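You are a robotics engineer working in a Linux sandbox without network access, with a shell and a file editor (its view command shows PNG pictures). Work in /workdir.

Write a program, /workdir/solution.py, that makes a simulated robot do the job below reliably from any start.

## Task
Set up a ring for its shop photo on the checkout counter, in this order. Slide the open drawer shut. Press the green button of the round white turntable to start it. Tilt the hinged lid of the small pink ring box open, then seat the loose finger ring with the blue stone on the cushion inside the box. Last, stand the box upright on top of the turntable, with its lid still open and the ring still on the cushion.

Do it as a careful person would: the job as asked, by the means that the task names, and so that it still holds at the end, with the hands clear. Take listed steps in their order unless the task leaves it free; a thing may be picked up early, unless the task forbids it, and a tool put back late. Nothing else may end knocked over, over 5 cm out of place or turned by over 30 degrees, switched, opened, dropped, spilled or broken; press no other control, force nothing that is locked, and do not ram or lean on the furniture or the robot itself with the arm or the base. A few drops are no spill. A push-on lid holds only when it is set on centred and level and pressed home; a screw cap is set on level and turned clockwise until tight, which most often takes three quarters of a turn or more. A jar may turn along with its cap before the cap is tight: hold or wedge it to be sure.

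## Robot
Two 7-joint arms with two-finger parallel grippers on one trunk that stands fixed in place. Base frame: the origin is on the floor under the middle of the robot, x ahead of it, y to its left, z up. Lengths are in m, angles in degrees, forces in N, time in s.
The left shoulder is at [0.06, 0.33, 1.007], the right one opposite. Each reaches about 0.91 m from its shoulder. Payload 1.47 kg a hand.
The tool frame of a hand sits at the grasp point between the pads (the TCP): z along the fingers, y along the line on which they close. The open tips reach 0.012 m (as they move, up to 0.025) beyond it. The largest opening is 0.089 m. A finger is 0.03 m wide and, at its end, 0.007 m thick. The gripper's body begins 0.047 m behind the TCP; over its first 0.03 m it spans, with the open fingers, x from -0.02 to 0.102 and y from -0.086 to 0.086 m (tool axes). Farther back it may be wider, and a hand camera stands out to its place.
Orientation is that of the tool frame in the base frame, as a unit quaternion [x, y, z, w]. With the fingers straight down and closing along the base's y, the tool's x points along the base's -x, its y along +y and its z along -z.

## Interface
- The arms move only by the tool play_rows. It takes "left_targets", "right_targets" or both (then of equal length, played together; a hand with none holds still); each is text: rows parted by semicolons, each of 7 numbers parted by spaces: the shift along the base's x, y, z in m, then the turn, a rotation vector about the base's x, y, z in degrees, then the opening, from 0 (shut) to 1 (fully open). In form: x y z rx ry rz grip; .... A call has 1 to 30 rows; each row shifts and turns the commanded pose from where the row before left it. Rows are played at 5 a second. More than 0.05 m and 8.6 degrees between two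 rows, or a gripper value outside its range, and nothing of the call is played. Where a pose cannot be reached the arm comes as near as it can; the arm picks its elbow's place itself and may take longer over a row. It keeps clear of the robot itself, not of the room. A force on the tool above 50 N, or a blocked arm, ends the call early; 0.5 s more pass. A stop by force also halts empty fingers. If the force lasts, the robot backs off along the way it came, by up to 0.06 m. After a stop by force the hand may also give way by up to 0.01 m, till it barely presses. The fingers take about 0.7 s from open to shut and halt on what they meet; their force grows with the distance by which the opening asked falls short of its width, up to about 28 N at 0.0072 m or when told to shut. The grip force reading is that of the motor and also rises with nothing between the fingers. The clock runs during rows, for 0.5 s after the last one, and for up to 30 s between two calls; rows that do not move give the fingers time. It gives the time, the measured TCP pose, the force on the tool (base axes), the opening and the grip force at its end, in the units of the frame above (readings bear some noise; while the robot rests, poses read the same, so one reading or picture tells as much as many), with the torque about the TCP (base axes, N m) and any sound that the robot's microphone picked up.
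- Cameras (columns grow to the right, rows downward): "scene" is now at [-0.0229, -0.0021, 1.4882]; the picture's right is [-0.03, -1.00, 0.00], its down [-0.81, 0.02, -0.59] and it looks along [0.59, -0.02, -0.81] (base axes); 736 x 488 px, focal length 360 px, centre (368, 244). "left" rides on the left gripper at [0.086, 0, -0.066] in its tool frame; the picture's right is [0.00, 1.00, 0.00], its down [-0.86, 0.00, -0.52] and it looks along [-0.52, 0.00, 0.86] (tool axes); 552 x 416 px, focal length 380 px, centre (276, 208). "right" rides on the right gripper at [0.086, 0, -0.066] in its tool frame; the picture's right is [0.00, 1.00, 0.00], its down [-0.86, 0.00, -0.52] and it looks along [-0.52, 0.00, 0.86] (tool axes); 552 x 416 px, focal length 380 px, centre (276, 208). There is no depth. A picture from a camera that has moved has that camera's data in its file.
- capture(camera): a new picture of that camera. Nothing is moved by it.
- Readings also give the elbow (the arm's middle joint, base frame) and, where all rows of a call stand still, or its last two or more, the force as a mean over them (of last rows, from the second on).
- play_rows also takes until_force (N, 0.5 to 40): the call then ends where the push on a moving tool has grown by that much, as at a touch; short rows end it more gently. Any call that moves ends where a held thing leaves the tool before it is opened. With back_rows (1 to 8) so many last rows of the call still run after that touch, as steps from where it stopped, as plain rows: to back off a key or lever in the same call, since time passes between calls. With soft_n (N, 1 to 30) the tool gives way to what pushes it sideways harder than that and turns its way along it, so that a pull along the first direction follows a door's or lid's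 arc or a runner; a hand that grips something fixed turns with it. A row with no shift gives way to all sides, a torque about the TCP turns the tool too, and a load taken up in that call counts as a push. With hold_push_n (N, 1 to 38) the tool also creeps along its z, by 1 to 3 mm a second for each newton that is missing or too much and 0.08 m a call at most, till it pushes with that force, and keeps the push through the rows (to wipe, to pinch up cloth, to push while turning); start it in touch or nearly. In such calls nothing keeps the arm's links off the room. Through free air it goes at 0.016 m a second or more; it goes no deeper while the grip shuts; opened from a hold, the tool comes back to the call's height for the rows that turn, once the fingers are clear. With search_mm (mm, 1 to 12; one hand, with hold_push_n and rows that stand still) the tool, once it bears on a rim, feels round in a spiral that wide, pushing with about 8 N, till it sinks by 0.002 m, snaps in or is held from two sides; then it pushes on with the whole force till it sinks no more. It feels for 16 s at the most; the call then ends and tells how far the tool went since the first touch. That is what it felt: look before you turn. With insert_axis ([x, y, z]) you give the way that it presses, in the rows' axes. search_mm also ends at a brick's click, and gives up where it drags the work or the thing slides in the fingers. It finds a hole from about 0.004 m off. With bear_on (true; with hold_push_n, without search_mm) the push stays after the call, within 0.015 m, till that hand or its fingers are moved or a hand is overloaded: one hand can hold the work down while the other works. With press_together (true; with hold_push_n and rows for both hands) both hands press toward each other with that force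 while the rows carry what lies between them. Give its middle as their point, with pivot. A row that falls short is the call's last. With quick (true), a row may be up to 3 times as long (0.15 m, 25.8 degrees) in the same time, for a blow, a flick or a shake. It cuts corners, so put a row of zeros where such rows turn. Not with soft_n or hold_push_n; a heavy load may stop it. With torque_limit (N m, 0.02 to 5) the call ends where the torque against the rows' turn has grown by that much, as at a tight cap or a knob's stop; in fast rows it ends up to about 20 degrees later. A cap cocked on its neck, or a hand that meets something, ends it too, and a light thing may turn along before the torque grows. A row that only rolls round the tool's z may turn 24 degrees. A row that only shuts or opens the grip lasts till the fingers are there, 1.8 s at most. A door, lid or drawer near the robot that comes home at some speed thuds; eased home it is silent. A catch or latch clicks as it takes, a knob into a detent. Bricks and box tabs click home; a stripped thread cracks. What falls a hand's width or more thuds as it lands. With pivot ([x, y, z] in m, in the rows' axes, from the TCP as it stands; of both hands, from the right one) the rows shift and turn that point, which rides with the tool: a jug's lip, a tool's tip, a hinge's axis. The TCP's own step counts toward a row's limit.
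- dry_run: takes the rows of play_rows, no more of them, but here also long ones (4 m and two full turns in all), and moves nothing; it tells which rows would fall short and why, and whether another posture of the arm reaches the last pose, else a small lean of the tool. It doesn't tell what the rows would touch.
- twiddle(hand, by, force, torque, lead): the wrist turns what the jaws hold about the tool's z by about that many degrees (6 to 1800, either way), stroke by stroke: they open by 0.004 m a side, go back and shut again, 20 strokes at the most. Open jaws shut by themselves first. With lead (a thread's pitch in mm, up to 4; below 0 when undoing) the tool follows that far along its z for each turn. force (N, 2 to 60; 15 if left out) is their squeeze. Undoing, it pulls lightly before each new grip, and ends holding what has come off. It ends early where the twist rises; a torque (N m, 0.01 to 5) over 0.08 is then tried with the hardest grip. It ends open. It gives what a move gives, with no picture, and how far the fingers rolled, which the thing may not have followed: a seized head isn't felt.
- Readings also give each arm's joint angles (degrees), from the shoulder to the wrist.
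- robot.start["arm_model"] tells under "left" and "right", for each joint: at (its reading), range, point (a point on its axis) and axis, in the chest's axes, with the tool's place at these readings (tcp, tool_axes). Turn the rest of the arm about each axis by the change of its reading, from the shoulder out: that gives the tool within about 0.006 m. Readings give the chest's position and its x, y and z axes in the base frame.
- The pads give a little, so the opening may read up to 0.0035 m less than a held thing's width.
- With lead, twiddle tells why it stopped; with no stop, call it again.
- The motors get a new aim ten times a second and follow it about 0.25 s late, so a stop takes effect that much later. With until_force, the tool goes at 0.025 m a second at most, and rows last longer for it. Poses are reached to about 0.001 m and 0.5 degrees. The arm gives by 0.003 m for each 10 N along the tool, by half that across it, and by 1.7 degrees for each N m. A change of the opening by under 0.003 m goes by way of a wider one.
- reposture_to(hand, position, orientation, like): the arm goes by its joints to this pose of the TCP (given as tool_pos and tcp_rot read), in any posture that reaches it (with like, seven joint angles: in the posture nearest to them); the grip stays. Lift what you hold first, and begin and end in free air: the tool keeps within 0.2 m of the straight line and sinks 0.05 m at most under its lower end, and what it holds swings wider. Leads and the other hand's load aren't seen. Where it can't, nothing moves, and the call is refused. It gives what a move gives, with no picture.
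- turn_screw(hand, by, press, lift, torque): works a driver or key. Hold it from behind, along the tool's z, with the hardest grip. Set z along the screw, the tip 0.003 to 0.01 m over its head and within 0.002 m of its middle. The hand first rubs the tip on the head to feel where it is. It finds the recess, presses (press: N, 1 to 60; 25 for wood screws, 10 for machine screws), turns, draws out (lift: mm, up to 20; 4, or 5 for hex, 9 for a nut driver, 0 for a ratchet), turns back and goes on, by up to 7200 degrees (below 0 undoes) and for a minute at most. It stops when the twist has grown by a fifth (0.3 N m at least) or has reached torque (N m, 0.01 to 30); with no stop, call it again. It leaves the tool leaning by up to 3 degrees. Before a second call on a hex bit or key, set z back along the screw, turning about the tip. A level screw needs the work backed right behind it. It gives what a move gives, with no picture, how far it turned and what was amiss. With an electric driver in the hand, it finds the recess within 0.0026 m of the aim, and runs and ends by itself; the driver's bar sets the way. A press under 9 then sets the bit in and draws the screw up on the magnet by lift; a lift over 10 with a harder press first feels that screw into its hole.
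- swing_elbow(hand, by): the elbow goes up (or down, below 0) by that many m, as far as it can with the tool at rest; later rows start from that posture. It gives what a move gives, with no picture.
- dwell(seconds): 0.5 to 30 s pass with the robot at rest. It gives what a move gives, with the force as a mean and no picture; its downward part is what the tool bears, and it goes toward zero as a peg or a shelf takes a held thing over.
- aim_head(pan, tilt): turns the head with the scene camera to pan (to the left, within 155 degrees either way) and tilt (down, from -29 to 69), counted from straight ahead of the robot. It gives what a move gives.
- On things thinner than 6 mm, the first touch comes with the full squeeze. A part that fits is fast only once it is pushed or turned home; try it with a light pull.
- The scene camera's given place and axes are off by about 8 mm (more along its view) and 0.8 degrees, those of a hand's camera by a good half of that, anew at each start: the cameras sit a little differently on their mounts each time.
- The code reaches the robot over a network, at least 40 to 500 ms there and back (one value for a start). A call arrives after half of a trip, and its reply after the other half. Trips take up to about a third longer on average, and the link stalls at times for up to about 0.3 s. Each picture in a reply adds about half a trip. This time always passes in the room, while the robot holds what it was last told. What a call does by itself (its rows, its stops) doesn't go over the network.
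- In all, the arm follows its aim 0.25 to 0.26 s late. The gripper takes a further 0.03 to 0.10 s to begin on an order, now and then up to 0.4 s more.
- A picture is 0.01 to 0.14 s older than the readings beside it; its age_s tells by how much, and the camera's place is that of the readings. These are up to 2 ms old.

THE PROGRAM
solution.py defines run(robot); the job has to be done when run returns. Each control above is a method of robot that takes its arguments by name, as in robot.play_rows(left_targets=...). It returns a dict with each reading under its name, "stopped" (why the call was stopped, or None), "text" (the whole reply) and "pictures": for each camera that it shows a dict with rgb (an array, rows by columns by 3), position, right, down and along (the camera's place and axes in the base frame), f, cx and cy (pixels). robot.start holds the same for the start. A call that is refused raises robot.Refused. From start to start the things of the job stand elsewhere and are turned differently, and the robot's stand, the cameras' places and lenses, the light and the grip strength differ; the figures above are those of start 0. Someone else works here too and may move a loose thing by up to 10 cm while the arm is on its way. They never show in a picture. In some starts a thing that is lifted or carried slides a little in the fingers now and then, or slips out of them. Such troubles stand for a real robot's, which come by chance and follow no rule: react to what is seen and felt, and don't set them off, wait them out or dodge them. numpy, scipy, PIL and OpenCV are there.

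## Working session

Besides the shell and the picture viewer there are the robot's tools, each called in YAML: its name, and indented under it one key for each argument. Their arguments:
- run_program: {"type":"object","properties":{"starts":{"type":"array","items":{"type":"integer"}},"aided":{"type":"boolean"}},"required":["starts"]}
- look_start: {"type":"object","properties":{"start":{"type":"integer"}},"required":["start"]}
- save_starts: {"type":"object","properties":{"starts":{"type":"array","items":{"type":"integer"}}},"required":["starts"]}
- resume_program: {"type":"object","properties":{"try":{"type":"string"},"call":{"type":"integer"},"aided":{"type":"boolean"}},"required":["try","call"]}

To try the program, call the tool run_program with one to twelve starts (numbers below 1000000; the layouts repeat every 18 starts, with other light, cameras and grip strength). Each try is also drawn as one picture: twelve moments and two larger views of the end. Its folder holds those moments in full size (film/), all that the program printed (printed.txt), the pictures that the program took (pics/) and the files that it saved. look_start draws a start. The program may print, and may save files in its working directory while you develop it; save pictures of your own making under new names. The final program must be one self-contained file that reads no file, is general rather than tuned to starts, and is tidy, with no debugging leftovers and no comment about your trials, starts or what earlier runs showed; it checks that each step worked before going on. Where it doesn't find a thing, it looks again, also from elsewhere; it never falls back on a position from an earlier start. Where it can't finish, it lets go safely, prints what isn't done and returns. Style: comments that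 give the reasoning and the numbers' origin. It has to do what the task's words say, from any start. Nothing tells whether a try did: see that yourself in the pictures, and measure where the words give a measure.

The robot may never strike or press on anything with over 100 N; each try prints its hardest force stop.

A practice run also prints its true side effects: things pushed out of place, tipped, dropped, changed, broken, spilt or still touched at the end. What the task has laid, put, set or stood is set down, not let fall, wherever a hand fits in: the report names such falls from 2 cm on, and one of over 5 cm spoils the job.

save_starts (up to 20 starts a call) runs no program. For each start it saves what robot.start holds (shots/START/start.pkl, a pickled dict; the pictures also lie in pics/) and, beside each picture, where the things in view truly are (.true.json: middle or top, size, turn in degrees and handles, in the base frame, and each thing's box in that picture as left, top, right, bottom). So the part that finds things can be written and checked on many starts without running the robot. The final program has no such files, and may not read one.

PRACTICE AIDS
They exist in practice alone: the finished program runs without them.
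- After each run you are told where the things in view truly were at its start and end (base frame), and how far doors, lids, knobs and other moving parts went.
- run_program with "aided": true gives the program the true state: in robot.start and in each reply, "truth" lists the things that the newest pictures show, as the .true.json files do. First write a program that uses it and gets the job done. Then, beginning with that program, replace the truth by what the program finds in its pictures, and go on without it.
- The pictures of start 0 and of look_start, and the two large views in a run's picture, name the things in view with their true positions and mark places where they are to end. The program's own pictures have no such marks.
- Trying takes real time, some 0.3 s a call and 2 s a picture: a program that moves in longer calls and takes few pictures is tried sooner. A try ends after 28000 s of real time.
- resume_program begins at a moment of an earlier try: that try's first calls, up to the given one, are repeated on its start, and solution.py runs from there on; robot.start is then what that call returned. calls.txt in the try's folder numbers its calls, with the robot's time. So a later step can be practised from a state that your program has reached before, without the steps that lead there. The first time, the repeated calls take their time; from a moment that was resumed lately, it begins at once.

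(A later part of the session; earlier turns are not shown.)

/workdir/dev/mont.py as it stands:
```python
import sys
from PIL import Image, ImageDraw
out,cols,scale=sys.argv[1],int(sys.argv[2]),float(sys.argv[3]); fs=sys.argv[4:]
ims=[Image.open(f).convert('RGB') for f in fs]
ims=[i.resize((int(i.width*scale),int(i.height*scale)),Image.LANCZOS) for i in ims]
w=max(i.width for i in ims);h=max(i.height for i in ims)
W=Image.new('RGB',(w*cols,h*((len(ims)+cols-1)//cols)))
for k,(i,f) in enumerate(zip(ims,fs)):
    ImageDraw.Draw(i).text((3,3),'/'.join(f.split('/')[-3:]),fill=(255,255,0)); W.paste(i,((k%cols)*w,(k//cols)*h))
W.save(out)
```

View /workdir/pics/m.png

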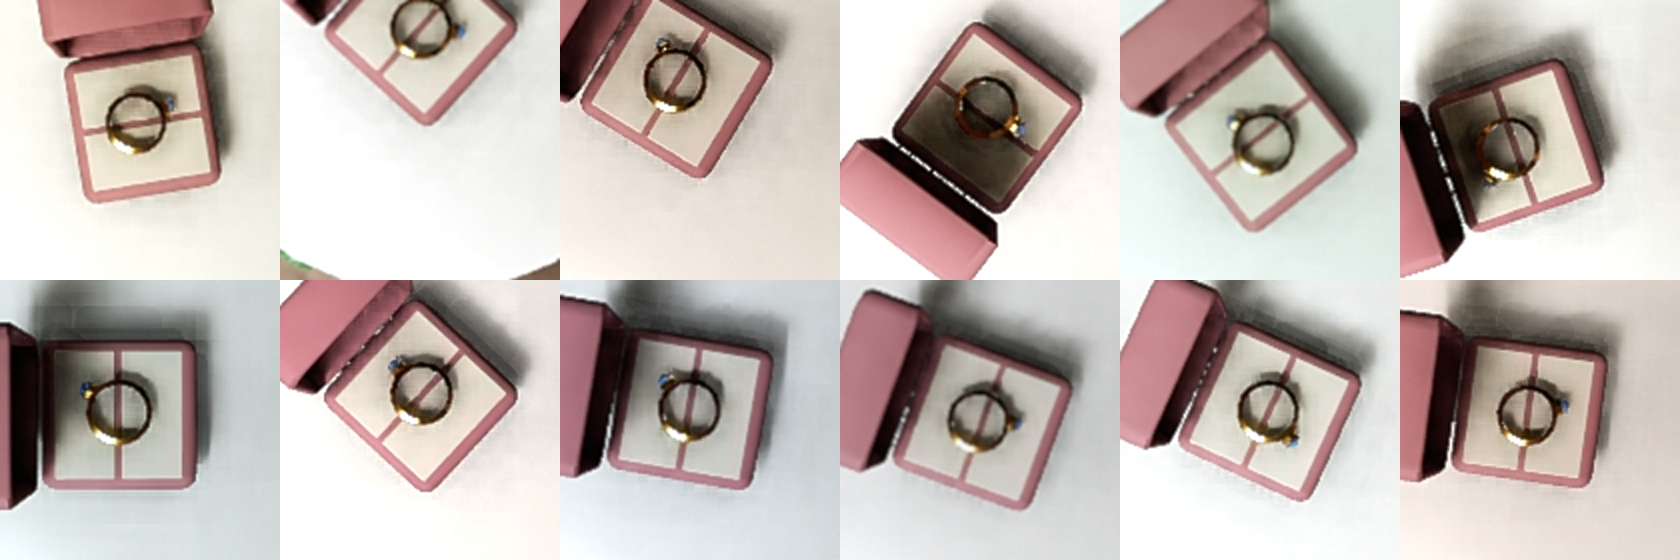

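run_program:
  starts: [200,201,202,205,195,190,199,197]

```text
start 200: the program ran to its end; ended at 303 s after 159 calls; force stops 0; side effects: ring box tipped; ring box was dropped, not set down; ring box was let fall 6 cm into its place; picture: runs/021_start200/film.png
truly, at the start (base frame, m): earring cards drawer middle [0.412, 0.047, 0.739], slid to 0.12 (shut 0.0, open 0.338); photo turntable button middle [0.567, 0.05, 0.88], slid to -0.0 (shut 0.0, open 0.002); pink ring box lid middle [0.432, -0.016, 0.895], turned to -0.0 degrees (shut 0.0, open 95.0); blue solitaire ring middle [0.728, -0.097, 0.863], turned -29.0 degrees; pink ring box cushion top [0.432, -0.016, 0.882], turned 91.0 degrees; ring box middle [0.432, -0.016, 0.871], turned 91.0 degrees; photo turntable top [0.67, 0.05, 0.91], turned -90.0 degrees; earring sleeve middle [0.41, -0.23, 0.862], turned -90.0 degrees; bag sealer arm middle [0.625, -0.23, 0.996], turned to 24.0 degrees (shut 24.0, open -1.0); rubber stamp middle [0.44, 0.25, 0.899], turned -90.0 degrees; earring sleeve middle [0.41, -0.33, 0.862], turned -90.0 degrees; three-bead earring card middle [0.37, -0.108, 0.742], turned -90.0 degrees; oval drop earring card middle [0.37, -0.17, 0.742], turned -90.0 degrees; oval drop earring card middle [0.3, -0.108, 0.742], turned -90.0 degrees; four-bead earring card middle [0.37, -0.046, 0.742], turned -90.0 degrees; bag sealer middle [0.65, -0.214, 0.907], turned -90.0 degrees
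truly, at the end (base frame, m): earring cards drawer middle [0.532, 0.047, 0.739], slid to -0.0 (shut 0.0, open 0.338); photo turntable button middle [0.568, 0.05, 0.88], slid to -0.0 (shut 0.0, open 0.002); pink ring box lid middle [0.402, 0.04, 0.88], turned to 94.7 degrees (shut 0.0, open 95.0); blue solitaire ring middle [0.433, 0.059, 0.886], turned -68.0 degrees; pink ring box cushion top [0.445, 0.056, 0.894], turned 111.0 degrees; ring box middle [0.453, 0.059, 0.887], turned 111.0 degrees; photo turntable top [0.67, 0.05, 0.91], turned 61.0 degrees; earring sleeve middle [0.41, -0.33, 0.862], turned -90.0 degrees; kraft gift bag middle [0.51, 0.57, 0.924]; blank gift card middle [0.44, 0.39, 0.86], turned -90.0 degrees; earring sleeve middle [0.41, -0.23, 0.862], turned -90.0 degrees; card reader cancel key middle [0.376, -0.704, 0.885], slid to -0.0 (shut 0.0, open 0.002); rubber stamp middle [0.44, 0.25, 0.899], turned -90.0 degrees; card reader five key middle [0.409, -0.72, 0.891], slid to -0.0 (shut 0.0, open 0.002); card reader enter key middle [0.376, -0.737, 0.885], slid to -0.0 (shut 0.0, open 0.002); bag sealer arm middle [0.625, -0.23, 0.996], turned to 24.0 degrees (shut 24.0, open -1.0)
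truly, parts that move: earring cards drawer slides from 0 (shut) to 338 (open) mm: 120 at the start, -0 to 120 on the way, -0 at the end; photo turntable button slides from 0 (shut) to 2 (open) mm: -0 at the start, -0 to 1.3 on the way, -0 at the end; pink ring box lid turns from 0 (shut) to 95 (open) degrees: -0 at the start, -0 to 95 on the way, 94.7 at the end; bag sealer arm turns from 24 (shut) to -1 (open) degrees: 24 at the start, 24 to 24 on the way, 24 at the end; card reader cancel key slides from 0 (shut) to 2 (open) mm: -0 at the start, -0 to -0 on the way, -0 at the end; card reader five key slides from 0 (shut) to 2 (open) mm: -0 at the start, -0 to -0 on the way, -0 at the end; card reader enter key slides from 0 (shut) to 2 (open) mm: -0 at the start, -0 to -0 on the way, -0 at the end; photo turntable plate turns from 0 (shut) to 360 (open) degrees: -0 at the start, -0 to 10242.9 on the way, 10242.9 at the end
Stopped because the ring box isn't to be seen upright on the counter. Not done: stand the box on the turntable.

start 201: the program ran to its end; ended at 329 s after 148 calls; force stops 0; side effects: ring box tipped; ring box was dropped, not set down; ring box was let fall 7 cm into its place; picture: runs/021_start201/film.png
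truly, at the start (base frame, m): earring cards drawer middle [0.462, 0.047, 0.739], slid to 0.12 (shut 0.0, open 0.338); photo turntable button middle [0.617, 0.05, 0.88], slid to -0.0 (shut 0.0, open 0.002); pink ring box lid middle [0.493, -0.121, 0.895], turned to -0.0 degrees (shut 0.0, open 95.0); blue solitaire ring middle [0.526, 0.152, 0.863], turned -51.0 degrees; pink ring box cushion top [0.493, -0.121, 0.882], turned 119.0 degrees; ring box middle [0.493, -0.121, 0.871], turned 119.0 degrees; photo turntable top [0.72, 0.05, 0.91], turned -90.0 degrees; rubber stamp middle [0.49, 0.25, 0.899], turned -90.0 degrees; earring sleeve middle [0.46, -0.23, 0.862], turned -90.0 degrees; earring sleeve middle [0.46, -0.33, 0.862], turned -90.0 degrees; ink pad middle [0.62, 0.25, 0.868], turned -90.0 degrees; bag sealer arm middle [0.675, -0.23, 0.996], turned to 24.0 degrees (shut 24.0, open -1.0); blank gift card middle [0.49, 0.39, 0.86], turned -90.0 degrees; flower earring card middle [0.35, 0.14, 0.742], turned -90.0 degrees; stud earring card middle [0.35, 0.202, 0.742], turned -90.0 degrees; star earring card middle [0.42, 0.14, 0.742], turned -90.0 degrees
truly, at the end (base frame, m): earring cards drawer middle [0.582, 0.047, 0.739], slid to -0.0 (shut 0.0, open 0.338); photo turntable button middle [0.619, 0.05, 0.88], slid to -0.0 (shut 0.0, open 0.002); pink ring box lid middle [0.454, -0.07, 0.88], turned to 95.0 degrees (shut 0.0, open 95.0); blue solitaire ring middle [0.468, -0.058, 0.877], turned -28.0 degrees; pink ring box cushion top [0.496, -0.053, 0.894], turned 112.0 degrees; ring box middle [0.504, -0.05, 0.887], turned 112.0 degrees; photo turntable top [0.722, 0.05, 0.91], turned 134.0 degrees; earring sleeve middle [0.46, -0.33,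 0.862], turned -90.0 degrees; blank gift card middle [0.49, 0.39, 0.86], turned -90.0 degrees; kraft gift bag middle [0.56, 0.57, 0.924]; earring sleeve middle [0.46, -0.23, 0.862], turned -90.0 degrees; card reader cancel key middle [0.426, -0.704, 0.885], slid to -0.0 (shut 0.0, open 0.002); rubber stamp middle [0.49, 0.25, 0.899], turned -90.0 degrees; card reader five key middle [0.459, -0.72, 0.891], slid to -0.0 (shut 0.0, open 0.002); card reader enter key middle [0.426, -0.737, 0.885], slid to -0.0 (shut 0.0, open 0.002)
truly, parts that move: earring cards drawer slides from 0 (shut) to 338 (open) mm: 120 at the start, -0 to 120 on the way, -0 at the end; photo turntable button slides from 0 (shut) to 2 (open) mm: -0 at the start, -0 to 0.7 on the way, -0 at the end; pink ring box lid turns from 0 (shut) to 95 (open) degrees: -0 at the start, -0 to 95 on the way, 95 at the end; bag sealer arm turns from 24 (shut) to -1 (open) degrees: 24 at the start, 24 to 24 on the way, 24 at the end; card reader cancel key slides from 0 (shut) to 2 (open) mm: -0 at the start, -0 to -0 on the way, -0 at the end; card reader five key slides from 0 (shut) to 2 (open) mm: -0 at the start, -0 to -0 on the way, -0 at the end; card reader enter key slides from 0 (shut) to 2 (open) mm: -0 at the start, -0 to -0 on the way, -0 at the end; photo turntable plate turns from 0 (shut) to 360 (open) degrees: -0 at the start, -0 to 11444.7 on the way, 11444.7 at the end
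Stopped because the ring box isn't to be seen upright on the counter. Not done: stand the box on the turntable.

start 202: the program ran to its end; ended at 320 s after 146 calls; force stops 0; side effects: ring box tipped; ring box was dropped, not set down; ring box was let fall 7 cm into its place; picture: runs/021_start202/film.png
truly, at the start (base frame, m): earring cards drawer middle [0.412, 0.047, 0.739], slid to 0.12 (shut 0.0, open 0.338); photo turntable button middle [0.567, 0.05, 0.88], slid to -0.0 (shut 0.0, open 0.002); pink ring box lid middle [0.377, 0.045, 0.895], turned to -0.0 degrees (shut 0.0, open 95.0); blue solitaire ring middle [0.413, -0.057, 0.863], turned -139.0 degrees; pink ring box cushion top [0.377, 0.045, 0.882], turned 114.0 degrees; ring box middle [0.377, 0.045, 0.871], turned 114.0 degrees; photo turntable top [0.67, 0.05, 0.91], turned -90.0 degrees; rubber stamp middle [0.44, 0.25, 0.899], turned -90.0 degrees; ink pad middle [0.57, 0.25, 0.868], turned -90.0 degrees; blank gift card middle [0.44, 0.39, 0.86], turned -90.0 degrees; bag sealer arm middle [0.625, -0.23, 0.996], turned to 24.0 degrees (shut 24.0, open -1.0); earring sleeve middle [0.41, -0.23, 0.862], turned -90.0 degrees; kite earring card middle [0.37, 0.202, 0.742], turned -90.0 degrees; three-bead earring card middle [0.37, 0.264, 0.742], turned -90.0 degrees; star earring card middle [0.37, 0.14, 0.742], turned -90.0 degrees; stud earring card middle [0.3, 0.202, 0.742], turned -90.0 degrees
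truly, at the end (base frame, m): earring cards drawer middle [0.532, 0.047, 0.739], slid to -0.0 (shut 0.0, open 0.338); photo turntable button middle [0.569, 0.051, 0.88], slid to -0.0 (shut 0.0, open 0.002); pink ring box lid middle [0.395, 0.039, 0.88], turned to 94.6 degrees (shut 0.0, open 95.0); blue solitaire ring middle [0.429, 0.044, 0.884], turned -152.0 degrees; pink ring box cushion top [0.438, 0.054, 0.894], turned 110.0 degrees; ring box middle [0.446, 0.057, 0.887], turned 110.0 degrees; photo turntable top [0.672, 0.05, 0.91], turned -1.0 degrees; earring sleeve middle [0.41, -0.33, 0.862], turned -90.0 degrees; kraft gift bag middle [0.51, 0.57, 0.924]; blank gift card middle [0.44, 0.39, 0.86], turned -90.0 degrees; earring sleeve middle [0.41, -0.23, 0.862], turned -90.0 degrees; card reader cancel key middle [0.376, -0.704, 0.885], slid to -0.0 (shut 0.0, open 0.002); rubber stamp middle [0.44, 0.25, 0.899], turned -90.0 degrees; card reader five key middle [0.409, -0.72, 0.891], slid to -0.0 (shut 0.0, open 0.002); card reader enter key middle [0.376, -0.737, 0.885], slid to -0.0 (shut 0.0, open 0.002); bag sealer arm middle [0.625, -0.23, 0.996], turned to 24.0 degrees (shut 24.0, open -1.0)
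truly, parts that move: earring cards drawer slides from 0 (shut) to 338 (open) mm: 120 at the start, -0 to 120 on the way, -0 at the end; photo turntable button slides from 0 (shut) to 2 (open) mm: -0 at the start, -0 to 0.7 on the way, -0 at the end; pink ring box lid turns from 0 (shut) to 95 (open) degrees: -0 at the start, -0 to 95 on the way, 94.6 at the end; bag sealer arm turns from 24 (shut) to -1 (open) degrees: 24 at the start, 24 to 24 on the way, 24 at the end; photo turntable plate turns from 0 (shut) to 360 (open) degrees: -0 at the start, -0 to 10474.9 on the way, 10474.9 at the end; card reader cancel key slides from 0 (shut) to 2 (open) mm: -0 at the start, -0 to -0 on the way, -0 at the end; card reader five key slides from 0 (shut) to 2 (open) mm: -0 at the start, -0 to -0 on the way, -0 at the end; card reader enter key slides from 0 (shut) to 2 (open) mm: -0 at the start, -0 to -0 on the way, -0 at the end
Stopped because the ring box isn't to be seen upright on the counter. Not done: stand the box on the turntable.

start 205: the program ran to its end; ended at 284 s after 138 calls; force stops 0; side effects: none; picture: runs/021_start205/film.png
truly, at the start (base frame, m): earring cards drawer middle [0.412, 0.047, 0.739], slid to 0.12 (shut 0.0, open 0.338); photo turntable button middle [0.567, 0.05, 0.88], slid to -0.0 (shut 0.0, open 0.002); pink ring box lid middle [0.452, -0.086, 0.895], turned to -0.0 degrees (shut 0.0, open 95.0); blue solitaire ring middle [0.373, -0.069, 0.863], turned 81.0 degrees; pink ring box cushion top [0.452, -0.086, 0.882], turned 169.0 degrees; ring box middle [0.452, -0.086, 0.871], turned 169.0 degrees; photo turntable top [0.67, 0.05, 0.91], turned -90.0 degrees; earring sleeve middle [0.41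, -0.23, 0.862], turned -90.0 degrees; rubber stamp middle [0.44, 0.25, 0.899], turned -90.0 degrees; earring sleeve middle [0.41, -0.33, 0.862], turned -90.0 degrees; ink pad middle [0.57, 0.25, 0.868], turned -90.0 degrees; blank gift card middle [0.44, 0.39, 0.86], turned -90.0 degrees; oval drop earring card middle [0.37, -0.17, 0.742], turned -90.0 degrees; three-bead earring card middle [0.37, -0.108, 0.742], turned -90.0 degrees; stud earring card middle [0.3, -0.17, 0.742], turned -90.0 degrees; oval drop earring card middle [0.3, -0.108, 0.742], turned -90.0 degrees
truly, at the end (base frame, m): earring cards drawer middle [0.532, 0.047, 0.739], slid to -0.0 (shut 0.0, open 0.338); photo turntable button middle [0.568, 0.05, 0.88], slid to -0.0 (shut 0.0, open 0.002); pink ring box lid middle [0.678, 0.012, 0.959], turned to 91.1 degrees (shut 0.0, open 95.0); blue solitaire ring middle [0.669, 0.053, 0.935], turned -167.0 degrees; pink ring box cushion top [0.67, 0.049, 0.932], turned -168.0 degrees; ring box middle [0.67, 0.049, 0.921], turned -168.0 degrees; photo turntable top [0.671, 0.05, 0.91], turned 132.0 degrees; earring sleeve middle [0.41, -0.33, 0.862], turned -90.0 degrees; kraft gift bag middle [0.51, 0.57, 0.924]; blank gift card middle [0.44, 0.39, 0.86], turned -90.0 degrees; earring sleeve middle [0.41, -0.23, 0.862], turned -90.0 degrees; card reader cancel key middle [0.376, -0.704, 0.885], slid to -0.0 (shut 0.0, open 0.002); rubber stamp middle [0.44, 0.25, 0.899], turned -90.0 degrees; card reader five key middle [0.409, -0.72, 0.891], slid to -0.0 (shut 0.0, open 0.002); card reader enter key middle [0.376, -0.737, 0.885], slid to -0.0 (shut 0.0, open 0.002); bag sealer arm middle [0.625, -0.23, 0.996], turned to 24.0 degrees (shut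 24.0, open -1.0)
truly, parts that move: earring cards drawer slides from 0 (shut) to 338 (open) mm: 120 at the start, -0 to 120 on the way, -0 at the end; photo turntable button slides from 0 (shut) to 2 (open) mm: -0 at the start, -0 to 1.2 on the way, -0 at the end; pink ring box lid turns from 0 (shut) to 95 (open) degrees: -0 at the start, -0 to 95 on the way, 91.1 at the end; card reader cancel key slides from 0 (shut) to 2 (open) mm: -0 at the start, -0 to -0 on the way, -0 at the end; card reader five key slides from 0 (shut) to 2 (open) mm: -0 at the start, -0 to -0 on the way, -0 at the end; bag sealer arm turns from 24 (shut) to -1 (open) degrees: 24 at the start, 24 to 24 on the way, 24 at the end; photo turntable plate turns from 0 (shut) to 360 (open) degrees: -0 at the start, -0 to 9712.7 on the way, 9712.7 at the end; card reader enter key slides from 0 (shut) to 2 (open) mm: -0 at the start, -0 to -0 on the way, -0 at the end
Done: the open box stands on the turning turntable with the ring on its cushion.

start 195: the program ran to its end; ended at 259 s after 125 calls; force stops 0; side effects: appraisal ring was dropped, not set down; picture: runs/021_start195/film.png
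truly, at the start (base frame, m): earring cards drawer middle [0.512, 0.097, 0.739], slid to 0.12 (shut 0.0, open 0.338); photo turntable button middle [0.667, 0.1, 0.88], slid to -0.0 (shut 0.0, open 0.002); pink ring box lid middle [0.586, -0.034, 0.895], turned to -0.0 degrees (shut 0.0, open 95.0); blue solitaire ring middle [0.454, -0.046, 0.863], turned 153.0 degrees; pink ring box cushion top [0.586, -0.034, 0.882], turned 123.0 degrees; ring box middle [0.586, -0.034, 0.871], turned 123.0 degrees; photo turntable top [0.77, 0.1, 0.91], turned -90.0 degrees; rubber stamp middle [0.54, 0.3, 0.899], turned -90.0 degrees; ink pad middle [0.67, 0.3, 0.868], turned -90.0 degrees; earring sleeve middle [0.51, -0.18, 0.862], turned -90.0 degrees; flower earring card middle [0.4, 0.19, 0.742], turned -90.0 degrees; star earring card middle [0.47, 0.19, 0.742], turned -90.0 degrees; kite earring card middle [0.4, 0.128, 0.742], turned -90.0 degrees; stud earring card middle [0.4, 0.252, 0.742], turned -90.0 degrees; two-bead earring card middle [0.47, 0.128, 0.742], turned -90.0 degrees; kite earring card middle [0.47, 0.252, 0.742], turned -90.0 degrees
truly, at the end (base frame, m): earring cards drawer middle [0.632, 0.097, 0.739], slid to -0.0 (shut 0.0, open 0.338); photo turntable button middle [0.668, 0.1, 0.88], slid to -0.0 (shut 0.0, open 0.002); pink ring box lid middle [0.811, 0.09, 0.959], turned to 91.6 degrees (shut 0.0, open 95.0); blue solitaire ring middle [0.77, 0.095, 0.935], turned -60.0 degrees; pink ring box cushion top [0.773, 0.097, 0.932], turned -101.0 degrees; ring box middle [0.773, 0.097, 0.921], turned -101.0 degrees; photo turntable top [0.771, 0.1, 0.91], turned 11.0 degrees; earring sleeve middle [0.51, -0.28, 0.862], turned -90.0 degrees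; blank gift card middle [0.54, 0.44, 0.86], turned -90.0 degrees; card reader cancel key middle [0.476, -0.654, 0.885], slid to -0.0 (shut 0.0, open 0.002); rubber stamp middle [0.54, 0.3, 0.899], turned -90.0 degrees; card reader enter key middle [0.476, -0.687, 0.885], slid to -0.0 (shut 0.0, open 0.002); kraft gift bag middle [0.61, 0.62, 0.924]; card reader five key middle [0.509, -0.67, 0.891], slid to -0.0 (shut 0.0, open 0.002)
truly, parts that move: earring cards drawer slides from 0 (shut) to 338 (open) mm: 120 at the start, -0 to 120 on the way, -0 at the end; photo turntable button slides from 0 (shut) to 2 (open) mm: -0 at the start, -0 to 1 on the way, -0 at the end; pink ring box lid turns from 0 (shut) to 95 (open) degrees: -0 at the start, -0 to 95 on the way, 91.6 at the end; bag sealer arm turns from 24 (shut) to -1 (open) degrees: 24 at the start, 24 to 24 on the way, 24 at the end; card reader cancel key slides from 0 (shut) to 2 (open) mm: -0 at the start, -0 to -0 on the way, -0 at the end; card reader enter key slides from 0 (shut) to 2 (open) mm: -0 at the start, -0 to -0 on the way, -0 at the end; card reader five key slides from 0 (shut) to 2 (open) mm: -0 at the start, -0 to -0 on the way, -0 at the end; photo turntable plate turns from 0 (shut) to 360 (open) degrees: -0 at the start, -0 to 8504 on the way, 8504 at the end
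Done: the open box stands on the turning turntable with the ring on its cushion.

start 190: the program ran to its end; ended at 252 s after 127 calls; force stops 0; side effects: none; picture: runs/021_start190/film.png
truly, at the start (base frame, m): earring cards drawer middle [0.462, 0.047, 0.739], slid to 0.12 (shut 0.0, open 0.338); photo turntable button middle [0.617, 0.05, 0.88], slid to -0.0 (shut 0.0, open 0.002); pink ring box lid middle [0.474, 0.052, 0.895], turned to -0.0 degrees (shut 0.0, open 95.0); blue solitaire ring middle [0.51, -0.146, 0.863], turned 167.0 degrees; pink ring box cushion top [0.474, 0.052, 0.882], turned 116.0 degrees; ring box middle [0.474, 0.052, 0.871], turned 116.0 degrees; photo turntable top [0.72, 0.05, 0.91], turned -90.0 degrees; rubber stamp middle [0.49, 0.25, 0.899], turned -90.0 degrees; earring sleeve middle [0.46, -0.23, 0.862], turned -90.0 degrees; bag sealer arm middle [0.675, -0.23, 0.996], turned to 24.0 degrees (shut 24.0, open -1.0); earring sleeve middle [0.46, -0.33, 0.862], turned -90.0 degrees; ink pad middle [0.62, 0.25, 0.868], turned -90.0 degrees; blank gift card middle [0.49, 0.39, 0.86], turned -90.0 degrees; flower earring card middle [0.35, 0.14, 0.742], turned -90.0 degrees; stud earring card middle [0.35, 0.202, 0.742], turned -90.0 degrees; stud earring card middle [0.35, -0.17, 0.742], turned -90.0 degrees
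truly, at the end (base frame, m): earring cards drawer middle [0.582, 0.047, 0.739], slid to -0.0 (shut 0.0, open 0.338); photo turntable button middle [0.619, 0.051, 0.88], slid to -0.0 (shut 0.0, open 0.002); pink ring box lid middle [0.743, 0.017, 0.959], turned to 91.2 degrees (shut 0.0, open 95.0); blue solitaire ring middle [0.721, 0.052, 0.935], turned -135.0 degrees; pink ring box cushion top [0.722, 0.049, 0.932], turned -147.0 degrees; ring box middle [0.722, 0.049, 0.921], turned -147.0 degrees; photo turntable top [0.722, 0.05, 0.91], turned 148.0 degrees; earring sleeve middle [0.46, -0.33, 0.862], turned -90.0 degrees; blank gift card middle [0.49, 0.39, 0.86], turned -90.0 degrees; kraft gift bag middle [0.56, 0.57, 0.924]; earring sleeve middle [0.46, -0.23, 0.862], turned -90.0 degrees; card reader cancel key middle [0.426, -0.704, 0.885], slid to -0.0 (shut 0.0, open 0.002); rubber stamp middle [0.49, 0.25, 0.899], turned -90.0 degrees; card reader five key middle [0.459, -0.72, 0.891], slid to -0.0 (shut 0.0, open 0.002); card reader enter key middle [0.426, -0.737, 0.885], slid to -0.0 (shut 0.0, open 0.002)
truly, parts that move: earring cards drawer slides from 0 (shut) to 338 (open) mm: 120 at the start, -0 to 120 on the way, -0 at the end; photo turntable button slides from 0 (shut) to 2 (open) mm: -0 at the start, -0 to 0.6 on the way, -0 at the end; pink ring box lid turns from 0 (shut) to 95 (open) degrees: -0 at the start, -0 to 95 on the way, 91.2 at the end; bag sealer arm turns from 24 (shut) to -1 (open) degrees: 24 at the start, 24 to 24 on the way, 24 at the end; card reader cancel key slides from 0 (shut) to 2 (open) mm: -0 at the start, -0 to -0 on the way, -0 at the end; card reader five key slides from 0 (shut) to 2 (open) mm: -0 at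 the start, -0 to -0 on the way, -0 at the end; card reader enter key slides from 0 (shut) to 2 (open) mm: -0 at the start, -0 to -0 on the way, -0 at the end; photo turntable plate turns from 0 (shut) to 360 (open) degrees: -0 at the start, -0 to 8293.9 on the way, 8293.9 at the end
Done: the open box stands on the turning turntable with the ring on its cushion.

start 199: the program ran to its end; ended at 356 s after 165 calls; force stops 0; side effects: none; picture: runs/021_start199/film.png
truly, at the start (base frame, m): earring cards drawer middle [0.412, 0.097, 0.739], slid to 0.12 (shut 0.0, open 0.338); photo turntable button middle [0.567, 0.1, 0.88], slid to -0.0 (shut 0.0, open 0.002); pink ring box lid middle [0.357, 0.138, 0.895], turned to -0.0 degrees (shut 0.0, open 95.0); blue solitaire ring middle [0.607, -0.082, 0.863], turned 94.0 degrees; pink ring box cushion top [0.357, 0.138, 0.882], turned 103.0 degrees; ring box middle [0.357, 0.138, 0.871], turned 103.0 degrees; photo turntable top [0.67, 0.1, 0.91], turned -90.0 degrees; bag sealer arm middle [0.625, -0.18, 0.996], turned to 24.0 degrees (shut 24.0, open -1.0); earring sleeve middle [0.41, -0.18, 0.862], turned -90.0 degrees; rubber stamp middle [0.44, 0.3, 0.899], turned -90.0 degrees; earring sleeve middle [0.41, -0.28, 0.862], turned -90.0 degrees; ink pad middle [0.57, 0.3, 0.868], turned -90.0 degrees; bag sealer middle [0.65, -0.164, 0.907], turned -90.0 degrees; blank gift card middle [0.44, 0.44, 0.86], turned -90.0 degrees; photo turntable plate middle [0.67, 0.1, 0.906], turned to -0.0 degrees (shut 0.0, open 360.0); three-bead earring card middle [0.37, -0.058, 0.742], turned -90.0 degrees
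truly, at the end (base frame, m): earring cards drawer middle [0.532, 0.097, 0.739], slid to -0.0 (shut 0.0, open 0.338); photo turntable button middle [0.568, 0.1, 0.88], slid to -0.0 (shut 0.0, open 0.002); pink ring box lid middle [0.705, 0.117, 0.959], turned to 91.1 degrees (shut 0.0, open 95.0); blue solitaire ring middle [0.669, 0.097, 0.935], turned -76.0 degrees; pink ring box cushion top [0.673, 0.097, 0.932], turned -58.0 degrees; ring box middle [0.673, 0.097, 0.921], turned -58.0 degrees; photo turntable top [0.671, 0.1, 0.91], turned -23.0 degrees; blank gift card middle [0.44, 0.44, 0.86], turned -90.0 degrees; earring sleeve middle [0.41, -0.28, 0.862], turned -90.0 degrees; kraft gift bag middle [0.51, 0.62, 0.924]; card reader cancel key middle [0.376, -0.654, 0.885], slid to -0.0 (shut 0.0, open 0.002); rubber stamp middle [0.44, 0.3, 0.899], turned -90.0 degrees; card reader five key middle [0.409, -0.67, 0.891], slid to -0.0 (shut 0.0, open 0.002); card reader enter key middle [0.376, -0.687, 0.885], slid to -0.0 (shut 0.0, open 0.002); earring sleeve middle [0.41, -0.18, 0.862], turned -90.0 degrees; card reader middle [0.45, -0.67, 0.886], turned -90.0 degrees
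truly, parts that move: earring cards drawer slides from 0 (shut) to 338 (open) mm: 120 at the start, -0 to 120 on the way, -0 at the end; photo turntable button slides from 0 (shut) to 2 (open) mm: -0 at the start, -0 to 1 on the way, -0 at the end; pink ring box lid turns from 0 (shut) to 95 (open) degrees: -0 at the start, -0 to 95 on the way, 91.1 at the end; bag sealer arm turns from 24 (shut) to -1 (open) degrees: 24 at the start, 24 to 24 on the way, 24 at the end; photo turntable plate turns from 0 (shut) to 360 (open) degrees: -0 at the start, -0 to 12779.1 on the way, 12779.1 at the end; card reader cancel key slides from 0 (shut) to 2 (open) mm: -0 at the start, -0 to -0 on the way, -0 at the end; card reader five key slides from 0 (shut) to 2 (open) mm: -0 at the start, -0 to -0 on the way, -0 at the end; card reader enter key slides from 0 (shut) to 2 (open) mm: -0 at the start, -0 to -0 on the way, -0 at the end
Done: the open box stands on the turning turntable with the ring on its cushion.

start 197: the program ran to its end; ended at 339 s after 135 calls; force stops 0; side effects: none; picture: runs/021_start197/film.png
truly, at the start (base frame, m): earring cards drawer middle [0.512, -0.003, 0.739], slid to 0.12 (shut 0.0, open 0.338); photo turntable button middle [0.667, 0.0, 0.88], slid to -0.0 (shut 0.0, open 0.002); pink ring box lid middle [0.526, 0.1, 0.895], turned to -0.0 degrees (shut 0.0, open 95.0); blue solitaire ring middle [0.496, -0.155, 0.863], turned 65.0 degrees; pink ring box cushion top [0.526, 0.1, 0.882], turned -165.0 degrees; ring box middle [0.526, 0.1, 0.871], turned -165.0 degrees; photo turntable top [0.77, 0.0, 0.91], turned -90.0 degrees; rubber stamp middle [0.54, 0.2, 0.899], turned -90.0 degrees; blank gift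 card middle [0.54, 0.34, 0.86], turned -90.0 degrees; stud earring card middle [0.4, 0.152, 0.742], turned -90.0 degrees; earring sleeve middle [0.51, -0.28, 0.862], turned -90.0 degrees; flower earring card middle [0.4, 0.09, 0.742], turned -90.0 degrees; two-bead earring card middle [0.4, 0.214, 0.742], turned -90.0 degrees; ink pad middle [0.67, 0.2, 0.868], turned -90.0 degrees; kite earring card middle [0.47, 0.152, 0.742], turned -90.0 degrees; star earring card middle [0.47, 0.09, 0.742], turned -90.0 degrees
truly, at the end (base frame, m): earring cards drawer middle [0.632, -0.003, 0.739], slid to -0.0 (shut 0.0, open 0.338); photo turntable button middle [0.668, 0.0, 0.88], slid to -0.0 (shut 0.0, open 0.002); pink ring box lid middle [0.765, 0.04, 0.959], turned to 90.3 degrees (shut 0.0, open 95.0); blue solitaire ring middle [0.773, -0.001, 0.935], turned -3.0 degrees; pink ring box cushion top [0.773, 0.002, 0.932], turned 12.0 degrees; ring box middle [0.773, 0.002, 0.921], turned 12.0 degrees; photo turntable top [0.771, 0.0, 0.91], turned -104.0 degrees; earring sleeve middle [0.51, -0.38, 0.862], turned -90.0 degrees; earring sleeve middle [0.51, -0.28, 0.862], turned -90.0 degrees; kraft gift bag middle [0.61, 0.52, 0.924]; blank gift card middle [0.54, 0.34, 0.86], turned -90.0 degrees
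truly, parts that move: earring cards drawer slides from 0 (shut) to 338 (open) mm: 120 at the start, -0 to 120 on the way, -0 at the end; photo turntable button slides from 0 (shut) to 2 (open) mm: -0 at the start, -0 to 0.8 on the way, -0 at the end; pink ring box lid turns from 0 (shut) to 95 (open) degrees: -0 at the start, -0 to 95 on the way, 90.3 at the end; bag sealer arm turns from 24 (shut) to -1 (open) degrees: 24 at the start, 24 to 24 on the way, 24 at the end; photo turntable plate turns from 0 (shut) to 360 (open) degrees: -0 at the start, -0 to 11601.5 on the way, 11601.5 at the end
Done: the open box stands on the turning turntable with the ring on its cushion.
```

```bash
cd /workdir && python3 dev/brief.py runs/021_* | sed 's/^[^R]*R(0/R(0/' | cut -c1-700; for d in runs/021_*; do echo $d $(grep -h DROPPED $d/log.txt); done
```

```text
## runs/021_start190
R(0.511,-0.149) g90,0 touch+0 w0.0211 w0.0 | 178s DROPPED_ringway LAYFAIL the held thing left the tool B(0.493,0.058,f30,l93) | 190s R(0.494,-0.028) g60,0 touch+0 w0.0214 touch+0 B(0.493,0.058,f30,l94+R) | 218s stand_box w0.0181 touch+2
## runs/021_start195
R(0.454,-0.047) g30,0 touch+0 w0.0223 w0.0 | 189s DROPPED_ringover LAYFAIL the held thing left the tool B(0.524,0.059,f31,l94+R) touch+0 w0.0216 touch-0 B(0.525,0.059,f31,l94+R) | 223s stand_box w0.018 touch-0
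## runs/021_start197
R(0.496,-0.155) g0,0 touch+0 w0.022 w0.0 | 254s DROPPED_ringover LAYFAIL the held thing left the tool B(0.527,0.029,f24,l94+R) touch+0 w0.021 touch-1 B(0.528,0.029,f24,l94+R) | 295s stand_box w0.018 touch+1
## runs/021_start199
R(0.606,-0.084) g90,0 touch+0 w0.0258 touch+0 B(0.425,0.121,f33,l93+R) | 246s stand_box w0.0179 w0.0002 | 263s DROPPED_boxway NOT-ON-PLATE B(0.456,0.116,f32,l93+R) touch+0 w0.0253 touch+1 B(0.457,0.116,f32,l93+R) | 318s stand_box w0.018 touch+4
## runs/021_start200
R(0.730,-0.098) g45,15 touch+0 w0.0212 touch+1 B(0.439,0.073,f31,l93+R) | 211s stand_box w0.0182 w0.0 | 226s DROPPED_boxway NOT-ON-PLATE | 296s let_go
## runs/021_start201
R(0.529,0.154) g0,10 touch+0 w0.0217 touch-1 B(0.493,-0.073,f29,l93+R) | 214s stand_box w0.018 w0.0 | 232s DROPPED_boxway NOT-ON-PLATE | 322s let_go
## runs/021_start202
R(0.415,-0.057) g345,0 touch+0 w0.0219 touch-0 B(0.425,0.071,f32,l95+R) | 213s stand_box w0.0179 w0.0 | 230s DROPPED_boxway NOT-ON-PLATE | 313s let_go
## runs/021_start205
R(0.372,-0.070) g330,0 touch+0 w0.0211 w0.0001 | 189s DROPPED_ringover LAYFAIL the held thing left the tool B(0.445,0.036,f32,l93+R) touch+0 w0.0218 !!216:stopped in row 7 (right hand): the held thing left the tool; the commanded pose is now the B(0.445,0.036,f31,l94+R) touch+0 w0.0222 touch-1 B(0.445,0.036,f32,l94+R) | 249s stand_box w0.018 touch+1
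runs/021_start190 >> DROPPED_ringway [ 0.50038777 -0.02629809 0.98 ] 0.0
runs/021_start195 >> DROPPED_ringover [0.52662952 0.06065199 0.98 ] 0.0
runs/021_start197 >> DROPPED_ringover [0.52976679 0.02807887 0.98 ] 0.0
runs/021_start199 >> DROPPED_boxway [0.44529722 0.10913769 1.00730923] 0.0002
runs/021_start200 >> DROPPED_boxway [0.45511975 0.06361778 1.00823225] 0.0
runs/021_start201 >> DROPPED_boxway [ 0.50945464 -0.05520242 1.00658993] 0.0
runs/021_start202 >> DROPPED_boxway [0.44370801 0.06161836 1.0079682 ] 0.0
runs/021_start205 >> DROPPED_ringover [0.44488845 0.03643274 0.98 ] 0.0001
```

```bash
cd /workdir && awk '/>> pick_ring/{f=1} f{print}' runs/021_start195/log.txt | cut -c1-200 | head -90; grep -i -n "thud\|sound" runs/021_start195/calls.txt | head
```

```text
>> pick_ring (,([0.4538, -0.0466, 0.86],65),[0.4538, -0.0466, 0.8841],30,0,0.038)
   175.7 [0.4526, -0.0458, 0.9793] h30 t0 err [-1.2, 0.8, -0.7] F [0.05, -0.01, 0.02] w 0.038 [58, 3, -22, 112, 1, 66, 6]  
   . find_ring (V15,[0.4538, -0.0466, 0.86],0.03) = ([0.4548, -0.0476, 0.86],70)
   178.5 [0.4552, -0.0481, 0.9029] h30 t0 err [0.4, -0.5, 0.8] F [0.1, 0.1, 0.0] w 0.038 [56, 7, -22, 120, 4, 53, 3]  
   181.4 [0.4556, -0.0475, 0.8845] h30 t0 err [0.8, 0.1, 6.4] F [0.4, 0.0, 0.3] w 0.038 [56, 9, -21, 121, 4, 50, 3] stopped in row 11 (right hand): the force on the tool changed by as much as was aske
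   182.9 [0.4554, -0.0477, 0.8863] h30 t0 err [-0.2, -0.2, -0.2] F [-0.1, -0.4, -0.7] w 0.038 [56, 9, -21, 121, 4, 51, 3]  
   . grip (,0) = 0.0223
<< pick_ring  = [-0.0008, -0.0, 0.0265]
   186.5 [0.4546, -0.0475, 0.9796] h30 t0 err [-1.0, 0.0, -0.4] F [0.5, 0.9, 0.2] w 0.0223 [56, 2, -20, 112, 1, 65, 5]  
>> lay_ring_in_box (,[-0.0008, -0.0, 0.0265])
   189.3 [0.5264, 0.0616, 0.9793] h30 t0 err [-0.2, 0.9, -0.7] F [-0.12, 0.27, -0.48] w 0.0223 [52, 28, -17, 78, 8, 75, 4]  
   . grip (,0.0283) = 0.0284
   . grip (,0) = 0.0
>> DROPPED_ringover [0.52662952 0.06065199 0.98      ] 0.0
<< lay_ring_in_box  = the held thing left the tool
<< seat_ring  = None
>> look_at_box ()
   195.6 [0.4943, 0.0342, 0.9933] h40 t31 err [-0.4, -0.0, -0.8] F [-0.26, -0.37, -0.02] w 0.0885 [57, 0, -17, 126, 0, 24, 0]  
   . fit_box (V16,arr,0.86) = (Box([0.5245, 0.0593, 0.86],f30.7,lid93.9),0.1196)
   . find_ring (V16,[0.5211, 0.0596, 0.86],0.1997,) = None
   . find_ring (V16,[0.5245, 0.0593, 0.882],0.03) = ([0.523, 0.0603, 0.882],70)
<< look_at_box  = (Box([0.5245, 0.0593, 0.86],f30.7,lid93.9),([0.523, 0.0603, 0.882],70))
>> seat_ring (,Box([0.5245, 0.0593, 0.86],f30.7,lid93.9),([0.523, 0.0603, 0.882],70))
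>> pick_ring (,([0.523, 0.0603, 0.882],70),[0.523, 0.0603, 0.9061],30.67,0,0.038)
   199.9 [0.5221, 0.0598, 0.9809] h31 t0 err [-0.9, -0.5, 0.9] F [-0.07, -0.03, -0.18] w 0.0379 [54, 27, -19, 80, 9, 74, 4]  
   . find_ring (V17,[0.523, 0.0603, 0.882],0.03) = ([0.525, 0.0603, 0.882],80)
   202.5 [0.5255, 0.06, 0.9241] h31 t0 err [0.5, -0.3, 0.0] F [-0.7, -0.1, 0.4] w 0.0379 [54, 30, -18, 86, 10, 66, 3]  
   205.4 [0.5255, 0.0601, 0.9064] h31 t0 err [0.5, -0.2, 6.3] F [-0.2, -0.3, 0.8] w 0.0384 [54, 30, -18, 87, 10, 64, 3] stopped in row 11 (right hand): the force on the tool changed by as much as was 
   206.9 [0.5255, 0.0602, 0.9083] h31 t0 err [0.0, 0.1, -0.1] F [0.3, 0.0, 0.3] w 0.0384 [54, 30, -18, 87, 10, 64, 3]  
   . grip (,0) = 0.0216
<< pick_ring  = [-0.0005, -0.0, 0.0264]
   210.0 [0.5255, 0.0596, 0.9797] h31 t0 err [0.0, -0.5, -0.3] F [-0.7, 0.2, -0.7] w 0.0216 [53, 28, -18, 79, 8, 74, 4]  
>> lay_ring_in_box (,[-0.0005, -0.0, 0.0264])
   211.9 [0.5255, 0.0596, 0.9794] h31 t0 err [-0.2, -0.4, -0.6] F [0.13, 0.3, 0.27] w 0.0216 [53, 28, -18, 79, 8, 74, 4]  
   . follow_box (V18,Box([0.5245, 0.0593, 0.86],f30.7,lid93.9)) = Box([0.5255, 0.0598, 0.86],f30.7,lid93.9)
   214.3 [0.5257, 0.0604, 0.9247] h31 t0 err [-1.0, -0.1, 0.3] F [0.0, 0.5, -0.5] w 0.0216 [53, 29, -17, 85, 9, 66, 4]  
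>> set_down (,0.9084,0.034)
   217.1 [0.5268, 0.0612, 0.9082] h30 t0 err [0.1, 0.7, 7.8] F [0.1, -0.1, 0.3] w 0.0216 [53, 30, -16, 87, 9, 64, 4] stopped in row 10 (right hand): the force on the tool changed by as much as was ask
   . grip (,0.034) = 0.0345
   220.2 [0.5274, 0.0606, 0.9797] h30 t0 err [0.6, -0.6, -0.3] F [0.8, -0.1, -0.3] w 0.0345 [52, 28, -16, 78, 8, 75, 5]  
<< set_down  = None
<< lay_ring_in_box  = None
<< seat_ring  = None
>> look_at_box ()
   222.9 [0.493, 0.0326, 0.9943] h40 t31 err [-1.0, -1.1, 0.2] F [-0.08, 0.16, 0.42] w 0.0883 [56, -1, -16, 126, -1, 24, 1]  
   . fit_box (V19,arr,0.86) = (Box([0.5248, 0.0592, 0.86],f30.6,lid94.0),0.1265)
   . find_ring (V19,[0.521, 0.0581, 0.86],0.1997,) = None
   . find_ring (V19,[0.5248, 0.0592, 0.882],0.03) = ([0.5253, 0.0612, 0.882],75)
<< look_at_box  = (Box([0.5248, 0.0592, 0.86],f30.6,lid94.0),([0.5253, 0.0612, 0.882],75))
>> stand_box (,Box([0.5248, 0.0592, 0.86],f30.6,lid94.0))
   228.2 [0.4962, 0.0361, 0.982] h121 t44 err [0.8, -0.7, -0.3] F [0.4, -0.4, -0.1] w 0.0397 [42, 22, -22, 95, 52, 80, -117]  
   232.1 [0.496, 0.0366, 0.9216] h120 t44 err [-0.2, 0.5, -0.7] F [-0.37, -0.05, -0.07] w 0.0397 [41, 26, -20, 99, 55, 75, -122]  
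   . grip (,0.0274) = 0.0274
   . grip (,0) = 0.018
   236.9 [0.4954, 0.0367, 1.0018] h120 t44 err [-0.0, -0.1, -0.5] F [0.1, 0.3, -1.0] w 0.018 [40, 21, -20, 93, 51, 81, -114]  
   241.8 [0.7487, 0.131, 1.0019] h31 t44 err [0.5, 0.9, -0.4] F [0.07, 0.15, -0.47] w 0.018 [56, 56, -42, 58, 48, 35, -19]  
   in-hand V20 [0.7482, 0.1301, 1.0023] 31.223760347428993 43.92493042340493
   245.9 [0.7483, 0.1307, 0.9719] h32 t44 err [0.1, 0.6, 9.6] F [-0.2, -0.1, 0.7] w 0.018 [56, 57, -40, 60, 49, 31, -20] stopped in row 16 (right hand): the force on the tool changed by as much as was
   248.2 [0.7327, 0.121, 1.0618] h32 t44 err [-0.2, -0.4, -0.1] F [0.8, 0.8, 0.7] w 0.0887 [58, 49, -44, 60, 43, 39, -16]  
>> box_on_plate ()
   250.3 [0.7025, 0.0593, 1.0893] h31 t31 err [-0.3, -0.4, 0.2] F [-0.07, 0.21, -0.21] w 0.0887 [56, 42, -46, 59, 36, 59, -15]  
   elbow [37, 35, -10, 61, 7, 53, -3] [-0.3, 0.0, 0.2]
   . fit_box (V21,arr,0.91) = (Box([0.7744, 0.1, 0.91],f-160.5,lid89.1),0.2361)
   . find_ring (V21,[0.7744, 0.1, 0.932],0.015) = ([0.7739, 0.0975, 0.932],235)
   . fit_box (V22,arr,0.91) = (Box([0.7718, 0.1043, 0.91],f-69.0,lid89.2),0.2361)
   . find_ring (V22,[0.7718, 0.1043, 0.932],0.015) = ([0.7743, 0.1033, 0.932],330)
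<< box_on_plate  = True
<< stand_box  = True
<< set_up_box  = None
   259.2 [0.2497, -0.4199, 1.151] h90 t0 err [-0.3, 0.1, 1.0] F [-0.3, -0.7, 0.0] w 0.0887 [23, -55, -21, 123, -18, 109, -85]  
```

```bash
cd /workdir && awk '/DROPPED/{f=1} f{print}' runs/021_start197/log.txt | cut -c1-200 | grep -v "fit_box" | head -40; tail -5 runs/021_start195/calls.txt | cut -c1-300
```

```text
>> DROPPED_ringover [0.52976679 0.02807887 0.98      ] 0.0
<< lay_ring_in_box  = the held thing left the tool
<< seat_ring  = None
>> look_at_box ()
   262.1 [0.4988, 0.0034, 0.9942] h37 t31 err [0.8, -0.5, 0.1] F [0.31, -0.01, 0.0] w 0.0889 [36, -4, 1, 129, 0, 23, 0]  
   . find_ring (V18,[0.5298, 0.027, 0.86],0.1997,) = None
   . find_ring (V18,[0.5272, 0.0291, 0.882],0.03) = ([0.5272, 0.0261, 0.882],5)
<< look_at_box  = (Box([0.5272, 0.0291, 0.86],f23.9,lid93.8),([0.5272, 0.0261, 0.882],5))
>> seat_ring (,Box([0.5272, 0.0291, 0.86],f23.9,lid93.8),([0.5272, 0.0261, 0.882],5))
>> pick_ring (,([0.5272, 0.0261, 0.882],5),[0.5272, 0.0261, 0.9061],23.88,0,0.038)
   267.1 [0.5271, 0.0262, 0.9803] h24 t0 err [-0.1, 0.1, 0.3] F [-0.19, 0.13, 0.18] w 0.0375 [36, 22, 1, 85, 0, 72, 13]  
   . find_ring (V19,[0.5272, 0.0261, 0.882],0.03) = ([0.5277, 0.0251, 0.882],15)
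   270.5 [0.5287, 0.025, 0.9249] h24 t0 err [1.0, -0.1, 0.8] F [0.6, 0.2, 0.0] w 0.0375 [36, 25, 1, 91, -1, 64, 14]  
   274.1 [0.5295, 0.0255, 0.9064] h24 t0 err [1.8, 0.4, 6.3] F [0.6, 1.3, 0.3] w 0.0375 [36, 26, 1, 93, -1, 62, 14] stopped in row 12 (right hand): the force on the tool changed by as much as was aske
   275.9 [0.5279, 0.0249, 0.9074] h24 t0 err [-1.6, -0.6, -1.0] F [0.6, 0.4, -0.5] w 0.0375 [36, 25, 1, 93, -1, 62, 14]  
   . grip (,0) = 0.021
<< pick_ring  = [-0.0018, -0.0, 0.0264]
   280.0 [0.5282, 0.0247, 0.9797] h24 t0 err [-1.3, -0.8, -0.3] F [0.6, 0.0, -0.1] w 0.021 [36, 23, 2, 85, -1, 72, 14]  
>> lay_ring_in_box (,[-0.0018, -0.0, 0.0264])
   282.3 [0.5286, 0.0306, 0.9795] h24 t0 err [-1.2, 0.3, -0.5] F [0.17, 0.03, 0.05] w 0.021 [36, 24, 2, 84, -1, 73, 14]  
   . follow_box (V20,Box([0.5272, 0.0291, 0.86],f23.9,lid93.8)) = Box([0.5277, 0.0296, 0.86],f23.9,lid93.8)
   285.5 [0.5293, 0.0312, 0.9234] h24 t0 err [-1.0, 0.4, -1.0] F [0.4, -0.1, -0.9] w 0.021 [36, 26, 2, 90, -1, 64, 14]  
>> set_down (,0.9084,0.034)
   288.6 [0.5284, 0.0305, 0.9074] h24 t-0 err [-1.9, -0.3, 7.0] F [0.0, 0.3, 0.3] w 0.021 [36, 26, 2, 92, -1, 62, 14] stopped in row 10 (right hand): the force on the tool changed by as much as was as
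   . grip (,0.034) = 0.0345
   292.3 [0.5276, 0.0308, 0.9794] h24 t-0 err [-0.8, 0.3, -0.6] F [0.0, 0.3, 0.3] w 0.0345 [36, 24, 2, 84, -1, 73, 14]  
<< set_down  = None
<< lay_ring_in_box  = None
<< seat_ring  = None
>> look_at_box ()
   295.4 [0.4952, 0.0051, 0.9933] h38 t31 err [-0.5, 0.2, -0.8] F [-0.06, -0.4, 0.23] w 0.089 [35, -4, 3, 129, 0, 23, 1]  
   . find_ring (V21,[0.5262, 0.0281, 0.86],0.1997,) = None
   . find_ring (V21,[0.5276, 0.0295, 0.882],0.03) = ([0.5291, 0.0305, 0.882],10)
<< look_at_box  = (Box([0.5276, 0.0295, 0.86],f24.0,lid93.9),([0.5291, 0.0305, 0.882],10))
>> stand_box (,Box([0.5276, 0.0295, 0.86],f24.0,lid93.9))
   302.0 [0.4943, 0.0132, 0.9861] h114 t32 err [0.1, -1.2, 0.6] F [-1.0, 0.2, -0.7] w 0.0402 [30, 14, -4, 101, 36, 69, -102]  
   306.5 [0.4947, 0.0134, 0.9252] h114 t32 err [0.4, 0.2, -0.3] F [-0.02, -0.15, -0.15] w 0.0402 [29, 17, -2, 106, 38, 61, -108]  
   . grip (,0.0274) = 0.0271
   . grip (,0) = 0.018
   312.3 [0.4946, 0.0145, 1.0053] h114 t32 err [0.4, 0.1, -0.2] F [0.3, -0.1, -1.1] w 0.018 [28, 13, -2, 100, 35, 70, -101]  
121 251.9 s reposture_to
122 252.1 s capture
123 253.9 s dwell
124 254.1 s capture
125 259.2 s play_rows
```

```bash
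cd /workdir && python3 dev/mont.py pics/m.png 3 1 $(ls runs/021_start200/v*.png | sed -n '26p') $(ls runs/021_start201/v*.png | sed -n '26p') $(ls runs/021_start202/v*.png | sed -n '26p'); cat dev/final.py dev/hook.py > solution.py
```

```text
(no output)
```

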